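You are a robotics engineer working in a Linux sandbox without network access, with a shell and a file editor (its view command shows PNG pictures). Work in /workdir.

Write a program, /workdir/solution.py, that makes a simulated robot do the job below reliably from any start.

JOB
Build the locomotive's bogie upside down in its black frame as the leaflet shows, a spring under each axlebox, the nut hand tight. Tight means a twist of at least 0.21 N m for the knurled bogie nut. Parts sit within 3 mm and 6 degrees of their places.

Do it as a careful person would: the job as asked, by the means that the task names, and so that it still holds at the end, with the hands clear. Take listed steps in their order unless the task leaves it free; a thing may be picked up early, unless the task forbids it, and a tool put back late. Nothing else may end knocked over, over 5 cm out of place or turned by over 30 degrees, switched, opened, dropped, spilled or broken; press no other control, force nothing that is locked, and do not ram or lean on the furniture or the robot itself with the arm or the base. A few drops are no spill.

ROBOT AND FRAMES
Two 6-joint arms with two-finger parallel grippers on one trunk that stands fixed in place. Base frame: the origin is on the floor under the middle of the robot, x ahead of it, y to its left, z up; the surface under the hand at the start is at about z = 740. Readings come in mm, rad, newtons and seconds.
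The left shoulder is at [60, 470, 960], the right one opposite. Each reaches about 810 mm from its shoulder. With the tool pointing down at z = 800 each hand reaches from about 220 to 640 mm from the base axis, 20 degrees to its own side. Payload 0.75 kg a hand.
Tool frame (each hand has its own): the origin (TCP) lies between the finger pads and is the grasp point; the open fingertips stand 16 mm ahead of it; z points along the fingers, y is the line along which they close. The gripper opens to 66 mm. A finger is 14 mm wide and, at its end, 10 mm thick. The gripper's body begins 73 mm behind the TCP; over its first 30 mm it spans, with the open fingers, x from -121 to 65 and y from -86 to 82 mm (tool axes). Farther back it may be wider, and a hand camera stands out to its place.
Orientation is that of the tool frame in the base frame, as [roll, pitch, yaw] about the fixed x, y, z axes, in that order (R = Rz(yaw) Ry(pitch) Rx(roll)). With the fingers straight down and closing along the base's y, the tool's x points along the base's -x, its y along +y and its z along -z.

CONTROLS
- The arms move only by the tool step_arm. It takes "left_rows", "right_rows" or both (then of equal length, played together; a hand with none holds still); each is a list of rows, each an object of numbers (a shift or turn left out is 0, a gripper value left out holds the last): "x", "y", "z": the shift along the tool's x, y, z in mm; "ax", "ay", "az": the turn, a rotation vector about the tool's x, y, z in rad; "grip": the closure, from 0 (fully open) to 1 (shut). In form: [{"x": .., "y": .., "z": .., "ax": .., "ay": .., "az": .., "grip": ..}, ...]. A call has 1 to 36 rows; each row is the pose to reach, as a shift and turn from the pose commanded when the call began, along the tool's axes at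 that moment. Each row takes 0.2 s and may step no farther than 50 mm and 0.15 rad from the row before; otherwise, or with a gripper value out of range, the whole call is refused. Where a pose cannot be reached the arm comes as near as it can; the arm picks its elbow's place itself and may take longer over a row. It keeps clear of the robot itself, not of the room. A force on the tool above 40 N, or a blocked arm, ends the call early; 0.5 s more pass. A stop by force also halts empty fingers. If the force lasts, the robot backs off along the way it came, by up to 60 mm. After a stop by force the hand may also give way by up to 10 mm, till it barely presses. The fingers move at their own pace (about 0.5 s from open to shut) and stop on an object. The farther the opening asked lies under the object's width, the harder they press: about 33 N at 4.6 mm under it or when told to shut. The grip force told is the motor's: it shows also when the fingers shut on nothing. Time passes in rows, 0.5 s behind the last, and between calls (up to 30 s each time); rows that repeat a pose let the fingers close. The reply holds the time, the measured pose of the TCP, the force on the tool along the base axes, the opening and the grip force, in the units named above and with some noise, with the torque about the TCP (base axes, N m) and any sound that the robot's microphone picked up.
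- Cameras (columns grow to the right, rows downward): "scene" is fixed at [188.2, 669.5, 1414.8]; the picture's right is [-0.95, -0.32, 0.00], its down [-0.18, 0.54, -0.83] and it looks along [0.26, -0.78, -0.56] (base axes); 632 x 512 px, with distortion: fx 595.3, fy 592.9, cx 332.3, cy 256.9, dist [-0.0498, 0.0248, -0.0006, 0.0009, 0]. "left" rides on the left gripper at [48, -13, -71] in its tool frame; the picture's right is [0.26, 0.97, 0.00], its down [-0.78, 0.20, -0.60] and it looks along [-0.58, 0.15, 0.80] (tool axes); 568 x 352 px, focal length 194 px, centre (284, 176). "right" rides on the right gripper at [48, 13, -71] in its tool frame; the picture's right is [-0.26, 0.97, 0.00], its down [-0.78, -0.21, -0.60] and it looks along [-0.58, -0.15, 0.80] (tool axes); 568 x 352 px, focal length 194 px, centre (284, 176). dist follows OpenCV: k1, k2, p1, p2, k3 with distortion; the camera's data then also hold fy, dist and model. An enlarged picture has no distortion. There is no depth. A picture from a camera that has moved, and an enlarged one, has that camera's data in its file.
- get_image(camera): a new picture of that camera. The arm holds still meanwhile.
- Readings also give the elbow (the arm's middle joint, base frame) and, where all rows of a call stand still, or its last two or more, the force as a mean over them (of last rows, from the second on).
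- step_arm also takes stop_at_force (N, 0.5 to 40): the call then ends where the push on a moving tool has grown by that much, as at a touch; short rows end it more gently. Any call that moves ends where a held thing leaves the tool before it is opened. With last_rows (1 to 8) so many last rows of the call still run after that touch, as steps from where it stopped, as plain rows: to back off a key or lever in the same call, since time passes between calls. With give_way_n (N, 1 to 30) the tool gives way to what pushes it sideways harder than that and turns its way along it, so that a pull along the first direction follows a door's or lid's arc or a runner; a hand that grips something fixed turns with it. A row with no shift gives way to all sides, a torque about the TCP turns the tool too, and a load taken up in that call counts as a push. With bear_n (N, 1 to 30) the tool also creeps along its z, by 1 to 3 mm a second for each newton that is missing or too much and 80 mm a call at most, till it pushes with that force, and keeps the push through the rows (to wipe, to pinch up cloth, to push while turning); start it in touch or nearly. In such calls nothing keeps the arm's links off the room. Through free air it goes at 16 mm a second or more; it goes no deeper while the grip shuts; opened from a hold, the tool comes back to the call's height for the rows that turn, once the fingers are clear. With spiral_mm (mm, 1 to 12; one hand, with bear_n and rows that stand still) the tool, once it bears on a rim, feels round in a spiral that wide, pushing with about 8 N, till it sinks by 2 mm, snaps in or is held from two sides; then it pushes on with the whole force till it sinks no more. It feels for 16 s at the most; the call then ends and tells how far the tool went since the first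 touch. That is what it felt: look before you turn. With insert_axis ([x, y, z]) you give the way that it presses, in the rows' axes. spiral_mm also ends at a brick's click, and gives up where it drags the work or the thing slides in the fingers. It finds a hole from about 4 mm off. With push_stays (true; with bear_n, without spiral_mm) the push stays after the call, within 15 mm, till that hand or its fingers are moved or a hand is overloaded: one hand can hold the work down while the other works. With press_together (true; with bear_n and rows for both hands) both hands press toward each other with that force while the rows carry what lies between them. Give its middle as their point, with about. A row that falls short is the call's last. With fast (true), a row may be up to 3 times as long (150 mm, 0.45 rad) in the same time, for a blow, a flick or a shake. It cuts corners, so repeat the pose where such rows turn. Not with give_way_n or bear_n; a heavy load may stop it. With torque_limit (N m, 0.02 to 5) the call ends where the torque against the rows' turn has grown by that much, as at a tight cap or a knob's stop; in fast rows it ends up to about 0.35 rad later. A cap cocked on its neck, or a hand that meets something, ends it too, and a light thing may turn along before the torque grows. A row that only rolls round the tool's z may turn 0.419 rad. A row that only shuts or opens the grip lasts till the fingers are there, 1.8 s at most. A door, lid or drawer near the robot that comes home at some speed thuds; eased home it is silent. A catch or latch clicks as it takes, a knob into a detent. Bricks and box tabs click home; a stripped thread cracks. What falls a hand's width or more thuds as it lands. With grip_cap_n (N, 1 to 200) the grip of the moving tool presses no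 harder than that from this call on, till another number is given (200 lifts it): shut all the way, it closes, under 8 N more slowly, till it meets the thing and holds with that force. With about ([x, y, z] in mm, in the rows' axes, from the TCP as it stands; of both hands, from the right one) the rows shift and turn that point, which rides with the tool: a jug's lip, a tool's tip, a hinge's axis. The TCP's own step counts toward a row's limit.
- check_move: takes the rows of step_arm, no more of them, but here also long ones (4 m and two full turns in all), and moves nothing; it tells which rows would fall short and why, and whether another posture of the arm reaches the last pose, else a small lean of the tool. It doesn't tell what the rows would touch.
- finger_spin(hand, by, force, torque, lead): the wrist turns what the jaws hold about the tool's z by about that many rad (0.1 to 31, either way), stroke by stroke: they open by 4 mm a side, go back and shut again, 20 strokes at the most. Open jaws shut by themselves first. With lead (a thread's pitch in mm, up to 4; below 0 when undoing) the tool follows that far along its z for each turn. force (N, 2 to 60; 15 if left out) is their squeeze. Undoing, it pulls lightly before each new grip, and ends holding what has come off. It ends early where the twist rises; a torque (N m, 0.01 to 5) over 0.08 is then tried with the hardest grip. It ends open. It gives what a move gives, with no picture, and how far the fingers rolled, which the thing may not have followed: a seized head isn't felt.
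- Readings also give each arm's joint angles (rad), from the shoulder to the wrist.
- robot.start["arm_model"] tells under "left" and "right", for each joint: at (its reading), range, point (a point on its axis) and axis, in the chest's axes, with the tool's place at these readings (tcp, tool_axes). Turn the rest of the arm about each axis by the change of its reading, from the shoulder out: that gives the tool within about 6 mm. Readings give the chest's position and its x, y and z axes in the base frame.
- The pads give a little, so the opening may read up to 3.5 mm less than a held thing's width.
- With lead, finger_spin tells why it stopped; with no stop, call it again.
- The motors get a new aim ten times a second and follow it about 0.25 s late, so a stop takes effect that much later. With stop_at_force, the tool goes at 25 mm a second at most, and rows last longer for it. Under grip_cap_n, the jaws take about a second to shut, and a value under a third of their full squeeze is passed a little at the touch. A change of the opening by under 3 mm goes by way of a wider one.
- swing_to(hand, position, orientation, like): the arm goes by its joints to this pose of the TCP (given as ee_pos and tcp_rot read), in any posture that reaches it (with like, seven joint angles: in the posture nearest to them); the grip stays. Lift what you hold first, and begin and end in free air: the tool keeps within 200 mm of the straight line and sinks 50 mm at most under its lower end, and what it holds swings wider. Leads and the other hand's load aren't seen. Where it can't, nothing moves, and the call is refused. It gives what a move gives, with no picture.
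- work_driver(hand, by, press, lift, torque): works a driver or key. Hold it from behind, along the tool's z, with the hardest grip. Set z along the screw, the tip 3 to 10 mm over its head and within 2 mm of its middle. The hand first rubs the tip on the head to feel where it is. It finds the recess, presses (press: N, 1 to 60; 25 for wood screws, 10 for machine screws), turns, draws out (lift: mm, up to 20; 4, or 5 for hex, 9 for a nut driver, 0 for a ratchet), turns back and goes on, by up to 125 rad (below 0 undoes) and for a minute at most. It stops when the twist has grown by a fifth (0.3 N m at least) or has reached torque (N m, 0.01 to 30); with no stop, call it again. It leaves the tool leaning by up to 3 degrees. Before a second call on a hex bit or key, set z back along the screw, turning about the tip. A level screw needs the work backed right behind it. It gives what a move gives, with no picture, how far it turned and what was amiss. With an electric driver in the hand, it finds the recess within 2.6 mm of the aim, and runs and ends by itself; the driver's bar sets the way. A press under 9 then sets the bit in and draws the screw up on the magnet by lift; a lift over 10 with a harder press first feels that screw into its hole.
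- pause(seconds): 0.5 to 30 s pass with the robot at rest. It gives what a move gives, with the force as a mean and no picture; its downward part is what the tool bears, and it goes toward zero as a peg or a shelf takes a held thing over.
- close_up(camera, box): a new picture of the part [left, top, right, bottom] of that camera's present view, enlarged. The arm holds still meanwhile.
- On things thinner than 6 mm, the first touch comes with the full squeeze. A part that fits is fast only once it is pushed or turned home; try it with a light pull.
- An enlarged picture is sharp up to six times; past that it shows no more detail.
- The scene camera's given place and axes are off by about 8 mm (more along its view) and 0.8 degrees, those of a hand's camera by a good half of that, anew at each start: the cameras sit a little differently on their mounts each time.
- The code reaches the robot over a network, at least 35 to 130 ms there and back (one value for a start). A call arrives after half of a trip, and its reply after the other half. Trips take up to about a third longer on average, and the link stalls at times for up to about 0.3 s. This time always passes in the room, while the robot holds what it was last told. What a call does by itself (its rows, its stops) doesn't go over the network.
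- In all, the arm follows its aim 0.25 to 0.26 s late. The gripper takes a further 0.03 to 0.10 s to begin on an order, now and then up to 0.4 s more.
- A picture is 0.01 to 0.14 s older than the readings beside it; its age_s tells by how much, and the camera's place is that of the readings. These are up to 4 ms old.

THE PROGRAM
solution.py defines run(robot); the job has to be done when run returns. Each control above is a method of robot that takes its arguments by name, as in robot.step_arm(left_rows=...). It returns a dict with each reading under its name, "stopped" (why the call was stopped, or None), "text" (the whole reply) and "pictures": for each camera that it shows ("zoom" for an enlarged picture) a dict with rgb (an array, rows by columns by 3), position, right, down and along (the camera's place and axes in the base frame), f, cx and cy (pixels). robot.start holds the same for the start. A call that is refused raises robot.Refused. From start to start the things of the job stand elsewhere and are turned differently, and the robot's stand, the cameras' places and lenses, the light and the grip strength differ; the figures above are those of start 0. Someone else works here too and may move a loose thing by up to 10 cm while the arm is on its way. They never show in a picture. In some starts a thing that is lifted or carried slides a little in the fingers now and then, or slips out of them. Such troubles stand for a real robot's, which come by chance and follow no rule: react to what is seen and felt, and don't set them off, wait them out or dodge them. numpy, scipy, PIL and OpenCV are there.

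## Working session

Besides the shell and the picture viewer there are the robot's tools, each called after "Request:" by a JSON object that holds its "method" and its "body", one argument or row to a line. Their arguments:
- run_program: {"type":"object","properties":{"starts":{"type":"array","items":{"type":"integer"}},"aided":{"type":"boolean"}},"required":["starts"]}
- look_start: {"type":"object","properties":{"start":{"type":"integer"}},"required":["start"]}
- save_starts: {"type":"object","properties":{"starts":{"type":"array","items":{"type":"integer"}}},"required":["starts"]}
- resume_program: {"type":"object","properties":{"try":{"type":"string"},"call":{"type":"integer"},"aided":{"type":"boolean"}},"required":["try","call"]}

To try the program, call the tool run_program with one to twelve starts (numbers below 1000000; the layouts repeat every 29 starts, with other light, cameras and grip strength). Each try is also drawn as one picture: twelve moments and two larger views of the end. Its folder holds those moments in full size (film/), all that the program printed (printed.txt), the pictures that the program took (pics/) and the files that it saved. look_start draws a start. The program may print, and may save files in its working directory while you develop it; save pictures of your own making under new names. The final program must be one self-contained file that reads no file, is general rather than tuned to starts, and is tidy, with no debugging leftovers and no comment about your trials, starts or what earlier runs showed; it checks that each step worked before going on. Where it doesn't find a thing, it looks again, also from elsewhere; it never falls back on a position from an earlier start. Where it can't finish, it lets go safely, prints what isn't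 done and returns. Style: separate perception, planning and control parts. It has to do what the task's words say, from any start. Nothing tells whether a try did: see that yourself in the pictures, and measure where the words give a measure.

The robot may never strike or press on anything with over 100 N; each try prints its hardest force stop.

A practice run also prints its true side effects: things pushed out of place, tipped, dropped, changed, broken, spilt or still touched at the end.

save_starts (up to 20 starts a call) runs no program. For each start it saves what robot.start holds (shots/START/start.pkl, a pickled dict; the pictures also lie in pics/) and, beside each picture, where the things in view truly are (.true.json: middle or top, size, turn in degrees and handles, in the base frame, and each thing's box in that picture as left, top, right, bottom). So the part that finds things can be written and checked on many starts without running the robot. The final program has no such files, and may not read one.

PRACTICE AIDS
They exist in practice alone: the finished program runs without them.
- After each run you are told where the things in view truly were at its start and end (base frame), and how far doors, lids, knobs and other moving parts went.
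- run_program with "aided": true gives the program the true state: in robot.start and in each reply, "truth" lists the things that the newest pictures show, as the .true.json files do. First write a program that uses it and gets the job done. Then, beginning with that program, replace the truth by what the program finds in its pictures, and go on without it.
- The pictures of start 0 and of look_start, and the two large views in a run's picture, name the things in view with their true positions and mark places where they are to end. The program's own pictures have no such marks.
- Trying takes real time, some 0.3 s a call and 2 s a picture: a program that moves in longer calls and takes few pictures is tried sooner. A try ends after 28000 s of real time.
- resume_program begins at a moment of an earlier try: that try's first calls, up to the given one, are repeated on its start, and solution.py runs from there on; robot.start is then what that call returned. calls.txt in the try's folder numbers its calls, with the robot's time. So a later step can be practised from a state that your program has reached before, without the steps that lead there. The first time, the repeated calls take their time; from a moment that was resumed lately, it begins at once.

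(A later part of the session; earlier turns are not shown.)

```bash
cd /workdir; grep -n "BOGIE_HALF" src/*.py | head; grep -n "^FRAME\b\|^FRAME =\|^NUT\|^WASHER\|^SPRING\|^AXLEBOX\|^WHEEL_SET\|^KEEP_PLATE\|^SLOTS" src/*.py | cut -c1-220; sed -n '/^class Part/,/^def /p' src/d_scene.py | head -60; for r in 043_start0 043_start1 043_start3 043_start4 043_start6 043_start7 039_start10; do echo $r; grep -h "stroke" runs/$r/log.txt | tail -4; done; python3 -V
```

```text
src/b_shapes.py:9:PLATE_TOP, SLOT_FLOOR, STUD_TOP, BOGIE_HALF = 52.0, 14.0, 78.0, vec(99, 53)
src/f_task.py:362:            if (points - BOGIE_HALF).max(1).min() < (20 if part.kind in SMALL else 4):
src/b_shapes.py:8:KEEP_PLATE_REST, WASHER_REST, WHEEL_SET_RESTS = vec(38, -95, 24), vec(-100, -90, 20), ((58, 20, 51), (58, 125, 51))
src/b_shapes.py:10:SLOTS = [(x, y) for x in (60.0, -60.0) for y in (30.0, -30.0)]
src/b_shapes.py:181:FRAME = Kind("frame", frame_shape(), "red", 1, 10.0, [(EZ, HALF)], TWOFOLD)
src/b_shapes.py:182:SPRING = Kind("spring", spring_shape(), "steel", 4, 0.0, [(EZ, 0), (EX, HALF)], ROUND_BOTH_WAYS)
src/b_shapes.py:183:AXLEBOX = Kind("axlebox", axlebox_shape(), "bronze", 4, 0.5, [(EZ, HALF), (EY, WHOLE), (EX, WHOLE), (-EZ, HALF)], TWOFOLD)
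src/b_shapes.py:184:WHEEL_SET = Kind("wheel set", wheel_set_shape(), "green", 2, 4.2, [(EX, HALF), (EZ, 0)], ROUND_BOTH_WAYS)
src/b_shapes.py:185:KEEP_PLATE = Kind("keep plate", keep_plate_shape(), "steel", 1, 2.2, [(EZ, HALF), (-EZ, HALF)], TWOFOLD)
src/b_shapes.py:186:WASHER = Kind("washer", washer_shape(), "steel", 1, 0.1, [(EZ, 0)], ROUND_BOTH_WAYS)
src/b_shapes.py:187:NUT = Kind("nut", nut_shape(), "brass", 1, 0.6, [(EZ, 0), (EX, WHOLE), (-EZ, 0)], ROUND)
class Part:
    """One thing on the table, with its latest fit."""

    def __init__(self, kind, fit):
        self.kind, self.pose, self.score = kind, fit.pose, fit.score
        self.seat, self.failed_picks = None, []

    @property
    def margin(self):
        return self.score - SURE[self.kind]

    @property
    def body(self):
        return self.kind.shape, self.pose

    @property
    def middle(self):
        return self.pose[:3, 3]

    @property
    def box(self):
        return apply(self.pose, self.kind.shape.box_corners + 6 * np.sign(self.kind.shape.box_corners))

    @property
    def surroundings(self):
        reach = 1.3 * self.kind.shape.radius + 14
        return self.middle + corners((-reach, -reach, 0), (reach, reach, 0))


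LYING_FLAT, LEANING = spread((15, 15, 0.1), (0.003, 0.003, 0.3)), spread((15, 15, 0.3), 0.25)
ANY_POSE = spread((15, 15, 1), 0.25)


def levelled(kind, place):
043_start0
043_start1
  stroke 0 0.33 2.6 [0.06, 0.18, 0.03]
  stroke 0 0.33 2.59 [-0.14, 0.47, 0.05]
  stroke 1 0.33 1.51 [-0.05, 0.25, -0.33]
  stroke 0 0.33 -1.57 [0.1, -0.31, -0.05]
043_start3
043_start4
043_start6
  stroke 0 0.3 -1.6 [-0.06, 0.05, 0.25]
  stroke 1 0.3 -1.82 [0.12, -0.24, -0.18]
  stroke 2 0.3 -2.36 [0.33, -0.25, -0.03]
  stroke 3 0.3 -1.77 [0.11, -0.16, -0.09]
043_start7
039_start10
Python 3.13.15
```

```bash
cd /workdir; cat src/d_scene.py
```

```text
# ======================================================================================
# Perception: the table, and the parts on it
# ======================================================================================

GRID_LOW, CELL = vec(120.0, -760.0), 2.0
GRID = np.dstack(np.meshgrid(np.arange(GRID_LOW[0], 940, CELL), np.arange(GRID_LOW[1], 640, CELL), indexing="ij"))


def at(grid, points):
    """The values of a map of the table under the points."""
    cells = ((np.asarray(points)[..., :2] - GRID_LOW) / CELL + 0.5).astype(np.int32)
    return grid[np.clip(cells[..., 0], 0, grid.shape[0] - 1), np.clip(cells[..., 1], 0, grid.shape[1] - 1)]


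def disc(radius):
    return cv2.getStructuringElement(cv2.MORPH_ELLIPSE, (2 * round(radius) + 1,) * 2)


def patches(mask, least):
    """The connected patches of the mask that have at least so many cells: their mask and middles."""
    _, labels, stats, middles = cv2.connectedComponentsWithStats(mask.astype(np.uint8))
    large = [index for index in np.argsort(-stats[:, cv2.CC_STAT_AREA])
             if index and stats[index, cv2.CC_STAT_AREA] >= least]
    return np.isin(labels, large), middles[large]


def closed(mask, radius):
    return cv2.morphologyEx(mask.astype(np.uint8), cv2.MORPH_CLOSE, disc(radius)) > 0


def silhouettes(view, bodies, margin=0):
    """The pixels that the bodies (shape, pose) cover, widened by margin pixels."""
    mask = np.zeros(view.rgb.shape[:2], np.uint8)
    for shape, place in bodies:
        for hull in shape.hulls:
            points = apply(place, hull)
            points = points[view.local(points)[:, 2] > 1]
            if len(points) > 2:
                cv2.fillConvexPoly(mask, cv2.convexHull(view.project(points).round().astype(np.int32)), 1)
    return cv2.dilate(mask, disc(margin)) > 0


def own_fingers(view):
    return [(fingers(round(view.gap)), view.tool)]


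HOLDERS = {WASHER: (WASHER_REST, 4.0), KEEP_PLATE: (KEEP_PLATE_REST, 30.0)}


class Ground:
    """The table top as many wide views show it: the board, bare wood, and what stands about."""

    LEAFLET_SLOPE, LEAFLET_TOP, OTHER_PARTS_TOP, CLOTH_TOP = 2.1, 280.0, 122.0, 78.0

    def __init__(self, board, views):
        self.board = board
        self.outside = outside = self.beyond_board(GRID)
        red, green, blue = np.moveaxis(self.mosaic(views), -1, 0)
        wood = patches((red - blue > 0.4) & (red - green > 0.15) & (green > -0.15), 3000 / CELL ** 2)[0]
        table = cv2.morphologyEx(wood.astype(np.uint8), cv2.MORPH_CLOSE, np.ones((1, round(400 / CELL) + 1)))
        paper = patches((blue > 0.35) & (red - blue < 0.45) & (outside > 12), 12000 / CELL ** 2)[0]
        depth = np.cumsum(np.maximum.accumulate(closed(paper, 14 / CELL), 0), 0) * CELL
        self.clutter = np.minimum(self.LEAFLET_SLOPE * depth + 10, self.LEAFLET_TOP) * (depth > 0)
        greenish = (red - green < 0.09) & (green > -0.3) & (outside > 30) & (depth == 0)
        cloth = closed(patches(greenish & (green - blue > 0.15), 4000 / CELL ** 2)[0], 20 / CELL)
        mat = patches(greenish & (np.abs(green - blue) < 0.1) & ~cloth, 400 / CELL ** 2)[0]
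        other_board = np.zeros(mat.shape, np.uint8)
        for outline in cv2.findContours(closed(mat, 25 / CELL).astype(np.uint8), cv2.RETR_EXTERNAL, cv2.CHAIN_APPROX_NONE)[0]:
            if cv2.contourArea(outline) > 8000 / CELL ** 2:
                cv2.fillConvexPoly(other_board, cv2.boxPoints(cv2.minAreaRect(outline)).astype(np.int32), 1)
        self.clutter = np.max([self.clutter, self.CLOTH_TOP * cloth, BOARD_HEIGHT * cv2.dilate(other_board, disc(3)),
                               self.OTHER_PARTS_TOP * cv2.erode(other_board, disc(18 / CELL))], 0)
        self.canopy = cv2.dilate(np.where(self.clutter > 0, TABLE + self.clutter, 0).astype(np.float32), disc(4 / CELL))
        self.open = (np.maximum.accumulate(table, 0) > 0) & (self.clutter == 0)
        self.room = cv2.distanceTransform(self.open.astype(np.uint8), cv2.DIST_L2, 3) * CELL
        bare = GRID[wood & (outside > 10) & (outside < 50)][::20]
        bare = np.c_[bare, np.full(len(bare), TABLE)]
        self.wood = {side: np.median(np.vstack([view.sample(view.chroma(), view.project(bare)[None])[0][view.sees(bare)]
                                                for view in views if view.side == side]), 0)
                     for side in {view.side for view in views}}

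    def mosaic(self, views):
        """The median colour of each spot of the table, as a log ratio to the colour of the mat."""
        points = np.dstack([GRID[::2, ::2], np.full(GRID[::2, ::2].shape[:2], TABLE + 4)])
        on_mat, layers = self.beyond_board(points) < -15, []
        for view in views:
            pixels = view.project(points)
            clear = np.pad(~silhouettes(view, own_fingers(view), 8)[2:-2, 2:-2], 2).astype(np.float32)
            seen, tone = view.sample(clear, pixels) > 0.9, view.sample(view.tone, pixels)
            if (seen & on_mat).sum() > 800:
                layers.append(np.where(seen[..., None], tone - np.median(tone[seen & on_mat], 0), np.inf))
        layers = np.sort(layers, 0)
        middle = np.take_along_axis(layers, np.isfinite(layers).sum(0, keepdims=True) // 2, 0)[0]
        return cv2.resize(np.nan_to_num(middle, posinf=-2), GRID.shape[1::-1], interpolation=cv2.INTER_NEAREST)

    def pixels_of(self, material, view):
        """Which pixels show the material, by their colour against that of the table."""
        red, yellow = np.moveaxis(view.chroma() - self.wood[view.side], -1, 0)
        if material == "bronze":
            return (red > np.where(silhouettes(view, [(BOARD, self.board)]), -0.13, 0.035)) & (np.abs(yellow - red) < 0.16)
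        return {"steel": (yellow < -0.14) & (red > -0.28) & (red < 0.1) & (view.rgb[..., 1] > 55),
                "brass": (yellow - red > 0.12) & (red > -0.2) & (yellow > 0) | (view.rgb[..., 1] > 235),
                "red": red - yellow > 0.55,
                "green": (yellow - red > 0.7) & (red < -0.4)}[material]

    def beyond_board(self, points):
        """How far outside the board's outline the points lie (below zero: on it)."""
        return (np.abs((points[..., :2] - self.board[:2, 3]) @ self.board[:2, :2]) - BOARD_HALF).max(-1)

    def level(self, points):
        return TABLE + BOARD_HEIGHT * (self.beyond_board(points) < 0)

    def downhill(self, point):
        """The outward direction of the board's nearest edge."""
        local = apply(inverse(self.board), point)[:2]
        axis = np.argmax(np.abs(local) - BOARD_HALF)
        return self.board[:3, axis] * np.sign(local[axis])

    def float_of(self, shape, place):
        """How high the shape hangs over the table and the board."""
        points = apply(place, shape.vertices)
        return float((points[:, 2] - self.level(points)).min())

    def sunk(self, shape, place):
        """How deep the shape reaches into the board."""
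        points = apply(place, shape.vertices)
        return float(np.minimum(-self.beyond_board(points), TABLE + BOARD_HEIGHT - points[:, 2]).max())

    def lay(self, kind, place, eye):
        """The pose moved along the line of sight till the part lies on its holder, the board or the table."""
        ray, points = unit(place[:3, 3] - eye), apply(place, kind.shape.vertices)

        def at_height(height):
            return shifted(place, ray * (TABLE + height - points[:, 2].min()) / min(ray[2], -0.2))

        if kind in HOLDERS:
            middle, reach = HOLDERS[kind]
            held = at_height(middle[2] + kind.shape.low[2])
            if norm((held[:3, 3] - apply(self.board, middle))[:2]) < reach:
                return held
        table, board = at_height(0), at_height(BOARD_HEIGHT)
        leaning = kind.rest_of(place)[2] > rad(14)
        if self.beyond_board(board[:3, 3]) > 1.5:
            return table
        if self.sunk(kind.shape, table) > 3 + 4 * leaning:
            return board
        return table if leaning or place[2, 3] < board[2, 3] - 2 else board

    def wheel_set_rests(self, place, eye):
        """Where a wheel set that shows at this pose may be: on a stand, the board, the table or both."""
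        ray = place[:3, 3] - eye
        level = levelled(WHEEL_SET, place)
        stands = [self.board @ pose(middle, rot_y(HALF / 2)) for middle in WHEEL_SET_RESTS]
        return [stand for stand in stands if norm((stand - place)[:3, 3]) < 35 and abs(stand[:3, 2] @ place[:3, 2]) > 0.95] + [
            shifted(start, ray * (TABLE + height - place[2, 3]) / ray[2]) for start, height in ((level, 39), (place, 44), (level, 49))]

    def is_even(self, kind, place):
        """Whether nothing under the part could tilt it."""
        middle, radius = place[:3, 3], kind.shape.radius
        return abs(self.beyond_board(middle)) > radius + 2 and FIXTURES.distance([apply(inverse(self.board), middle)])[0] > radius


class Part:
    """One thing on the table, with its latest fit."""

    def __init__(self, kind, fit):
        self.kind, self.pose, self.score = kind, fit.pose, fit.score
        self.seat, self.failed_picks = None, []

    @property
    def margin(self):
        return self.score - SURE[self.kind]

    @property
    def body(self):
        return self.kind.shape, self.pose

    @property
    def middle(self):
        return self.pose[:3, 3]

    @property
    def box(self):
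        return apply(self.pose, self.kind.shape.box_corners + 6 * np.sign(self.kind.shape.box_corners))

    @property
    def surroundings(self):
        reach = 1.3 * self.kind.shape.radius + 14
        return self.middle + corners((-reach, -reach, 0), (reach, reach, 0))


LYING_FLAT, LEANING = spread((15, 15, 0.1), (0.003, 0.003, 0.3)), spread((15, 15, 0.3), 0.25)
ANY_POSE = spread((15, 15, 1), 0.25)


def levelled(kind, place):
    up = place[:3, :3] @ kind.rest_of(place)[1]
    return pose(place[:3, 3], swing(up, EZ) @ place[:3, :3])


def fit_lying(kind, place, view, ground):
    """Fit the part as lying flat, or as leaning where the ground and the picture speak for that."""
    shape = kind.shape
    if kind is WHEEL_SET:
        return max((fit_edges(shape, start, [view], ANY_POSE, (5, 4, 3, 3, 2, 2))
                    for start in ground.wheel_set_rests(place, view.eye)), key=lambda fit: fit.score)
    flat = Fit(levelled(kind, place), 0.0, 0)
    for reaches in ((5, 4), (3, 2, 2)):
        flat = fit_edges(shape, ground.lay(kind, flat.pose, view.eye), [view], LYING_FLAT, reaches)
    flat.flat = True
    if kind is FRAME or ground.is_even(kind, flat.pose):
        return flat
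    leaning = Fit(place, 0.0, 0)
    for reaches in ((5, 4), (3, 3), (2, 2)):
        leaning = fit_edges(shape, ground.lay(kind, leaning.pose, view.eye), [view], LEANING, reaches)
    return leaning if leaning.score > flat.score + 0.05 and kind.rest_of(leaning.pose)[2] > rad(4) else flat


def best_slides(shape, guesses, view, reach, count):
    """The guesses that the view bears out best, when each may be off by reach (mm)."""
    pixels = reach * view.scale_at(guesses[0][:3, 3])
    slid = [slide_search(shape, guess, view, pixels, 120) for guess in guesses]
    usual = np.percentile([fit.count for fit in slid], 80) + 1
    return sorted(slid, key=lambda fit: -fit.score * min(1.0, fit.count / usual) ** 0.5)[:count]


def find_large(kind, view, ground, explained):
    """Fits of a frame, wheel set or keep plate at the unexplained patches of its colour."""
    least, height, anchors, score, count = {FRAME: (90, 18, (0 * EX, 88 * EX, -88 * EX), 0.62, 900),
                                            WHEEL_SET: (45, 45, (47 * EZ, -47 * EZ), 0.5, 550),
                                            KEEP_PLATE: (600, 22, (0 * EX,), 0.68, 700)}[kind]
    axes = [kind.lying(kind.rests[0][0], yaw) for yaw in np.arange(0, HALF, rad(9))]
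    for pixel in patches(closed(ground.pixels_of(kind.material, view) & ~explained, 1), least)[1][:8]:
        spot = view.on_level(pixel, TABLE + height)
        if at(ground.open, spot) and norm(spot - view.eye) < 520 and ground.beyond_board(spot) < 420:
            slid = best_slides(kind.shape, [pose(spot - a @ anchor, a) for a in axes for anchor in anchors], view, 25, 2)
            fit = max((fit_lying(kind, guess.pose, view, ground) for guess in slid), key=lambda fit: fit.score)
            if fit.score > score and fit.count > count:
                yield fit


def spots_of(kind, view, ground, explained):
    """Places on the table where the view shows an island of the kind's material, of about its size."""
    scale = view.scale_at(view.on_level(view.size / 2, TABLE))
    mask, size = ground.pixels_of(kind.material, view), 0.42 * kind.shape.radius * scale
    expanse = patches(mask, 12 * (kind.shape.radius * scale) ** 2)[0] if kind.material == "steel" else np.zeros_like(mask)
    mask = (mask & ~explained).astype(np.float32)
    density = cv2.GaussianBlur(mask * ~expanse, (0, 0), size) - 1.3 * cv2.blur(mask, (round(11 * size),) * 2)
    spots = []
    while density.max() > 0.2:
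        v, u = np.unravel_index(density.argmax(), density.shape)
        cv2.circle(density, (int(u), int(v)), round(3 * size), 0, -1)
        spot = view.on_level(vec(u, v), TABLE + 14)
        if at(ground.open, spot) and ground.beyond_board(spot) < 380:
            spots.append(spot)
    return spots


def overlap(kind, place, view, mask, explained):
    """How well the part's outline and the pixels of its material agree, from 0 to 1."""
    inside = silhouettes(view, [(kind.shape, place)])
    scale = view.scale_at(place[:3, 3])
    around = cv2.dilate(inside.astype(np.uint8), disc(4 * scale)) > cv2.dilate(inside.astype(np.uint8), disc(0.6 * scale))
    shown = inside & (mask | ~explained)
    return float((mask & inside).sum() / (shown.sum() + (around & mask & ~explained).sum() + 0.2 * (inside & ~shown).sum() + 1))


def ribbing(place, view):
    """How much of the shading along a spring at this pose is that of its coils, from 0 to 1."""
    eye = apply(inverse(place), view.eye)
    around, along = np.meshgrid(math.atan2(eye[1], eye[0]) + np.linspace(-0.9, 0.9, 13), np.linspace(-1.5, 1.5, 36))
    points = np.dstack([5.5 * np.cos(around), 5.5 * np.sin(around), COIL_PITCH * along])
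    tone = view.sample(view.tone, view.project(apply(place, points))).mean(2)
    tone -= tone.mean(0)
    return abs(np.mean(tone * np.exp(1j * (WHOLE * along - around)))) * math.sqrt(2 / (np.mean(tone ** 2) + 0.02 ** 2))


def climb(measure, place, sizes=(2.0, 2.0, 1.0, 1.0, 0.5)):
    """The pose near by, shifted and turned on the table, that the measure rates highest."""
    steps, best = np.diag((1.0, 1.0, 0, 0, 0, 0.06))[[0, 1, 5]], measure(place)
    for size in sizes:
        for step in size * steps:
            for trial in (nudged(place, step), nudged(place, -step)):
                value = measure(trial)
                if value > best:
                    place, best = trial, value
                    break
    return Fit(place, best, 0)


class Scrutiny:
    """Weighs the ways in which a small part may lie near a spot, by its edges and its colour."""

    def __init__(self, kind, view, spot, ground, bodies):
        self.kind, self.spot, self.ground, self.eye = kind, spot, ground, view.eye
        size, view = kind.shape.radius, view.screened([body for body in bodies if body[0] is not RIM])
        self.coarse, self.fine = view.cut(spot, 2 * size + 8, size / 36), view.cut(spot, 2 * size + 8, size / 64)
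        self.explained = silhouettes(self.fine, bodies + own_fingers(view), 1)
        self.mask = closed(ground.pixels_of(kind.material, self.fine), 0.8 * self.fine.scale_at(spot))

    def overlap(self, place):
        """How well the part's outline and the pixels of its material agree, from 0 to 1."""
        inside, scale = silhouettes(self.fine, [(self.kind.shape, place)]), self.fine.scale_at(place[:3, 3])
        apart = cv2.distanceTransform((~inside).astype(np.uint8), cv2.DIST_L2, 3) / scale
        stray = (apart > 0.6) & (apart < 4) & self.mask & ~self.explained
        shown = inside & (self.mask | ~self.explained)
        return float((self.mask & inside).sum() / (shown.sum() + stray.sum() + 0.2 * (inside & ~shown).sum() + 1))

    def judged(self, guess):
        """The fit that starts from the guess."""
        kind, guess = self.kind, self.ground.lay(self.kind, guess, self.eye)
        if kind is SPRING and kind.rest_of(guess)[0]:
            return self.lying_spring(guess)
        fit = fit_lying(kind, fit_edges(kind.shape, guess, [self.coarse], LEANING, (4, 3)).pose, self.fine, self.ground)
        fit.score *= min(1.0, fit.count / (0.6 * len(kind.shape.outline(apply(inverse(fit.pose), self.eye))[0])))
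        if kind is SPRING and abs(fit.pose[:3, 2] @ unit(self.eye - fit.pose[:3, 3])) < 0.7:
            fit.score = min(fit.score, ribbing(fit.pose, self.fine))
        fit.parts = fit.score, self.overlap(fit.pose)  # DEV
        fit.score = math.sqrt(fit.score * self.overlap(fit.pose))
        return fit

    def lying_spring(self, guess):
        """A spring on its side has a ragged outline; its coils tell more."""
        guess = self.ground.lay(SPRING, climb(self.overlap, levelled(SPRING, guess), (2.0, 2.0)).pose, self.eye)
        guess = max((nudged(guess, yaw * np.eye(6)[5]) for yaw in np.arange(0, HALF, rad(12))), key=lambda p: ribbing(p, self.fine))
        if ribbing(guess, self.fine) < 0.3:
            return Fit(guess, 0.0, 0)
        fit = climb(lambda place: math.sqrt(ribbing(place, self.fine) * self.overlap(place)), guess)
        fit.pose, fit.flat = self.ground.lay(SPRING, fit.pose, self.eye), True
        return fit

    def guesses(self, rests, tilts):
        """The few poses in these rests, tilted over the board's edge, that the edges bear out best."""
        kind, hinge = self.kind, np.cross(EZ, self.ground.downhill(self.spot))
        places = [self.ground.lay(kind, pose(self.spot, turn(tilt * hinge) @ kind.lying(up, yaw)), self.eye)
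                  for tilt in tilts for up, span in rests for yaw in np.arange(0, span + 0.01, rad(12.5))]
        count = 1 if kind is SPRING and rests[0][1] else 3
        return [slid.pose for slid in best_slides(kind.shape, places, self.coarse, 0.6 * kind.shape.radius + 3, count)]


def recognise(kind, view, spot, ground, bodies, known=None):
    """The likeliest pose of a small part near the spot.

    A pose that was known before, and the usual ways of lying, win over others that fit as well.
    """
    def merit(fit):
        familiar = known is not None and norm(difference(aligned(kind, fit.pose, known), known)[3:]) < rad(12)
        return fit.score + 0.02 * fit.flat + 0.04 * familiar - 0.05 * (kind.rest_of(fit.pose)[0] > 1) - 0.002 * fit.pose[2, 3]

    scrutiny, size = Scrutiny(kind, view, spot, ground, bodies), kind.shape.radius
    on_edge = abs(ground.beyond_board(spot)) < size + 10
    rounds = [(kind.rests[:1], (0,))] + [(kind.rests[:1], (0.3, 0.55, 0.8))] * int(on_edge) + [(kind.rests[1:], (0,))]
    fits = [Fit(pose(spot), 0.0, 0)]
    if known is not None:
        fits += map(scrutiny.judged, (known, best_slides(kind.shape, [known], scrutiny.coarse, 0.6 * size, 1)[0].pose))
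    for rests, tilts in rounds:
        if rests and not any(fit.flat and fit.score > 0.85 for fit in fits):
            fits += map(scrutiny.judged, scrutiny.guesses(rests, tilts))
    best = max(fits, key=merit)
    ray = best.pose[:3, 3] - view.eye
    for rise in (-BOARD_HEIGHT, BOARD_HEIGHT) if on_edge else ():
        other = ground.lay(kind, shifted(best.pose, ray * rise / ray[2]), view.eye)
        if abs(other[2, 3] - best.pose[2, 3]) > BOARD_HEIGHT / 2:
            return max(best, scrutiny.judged(other), key=merit)
    return best
```

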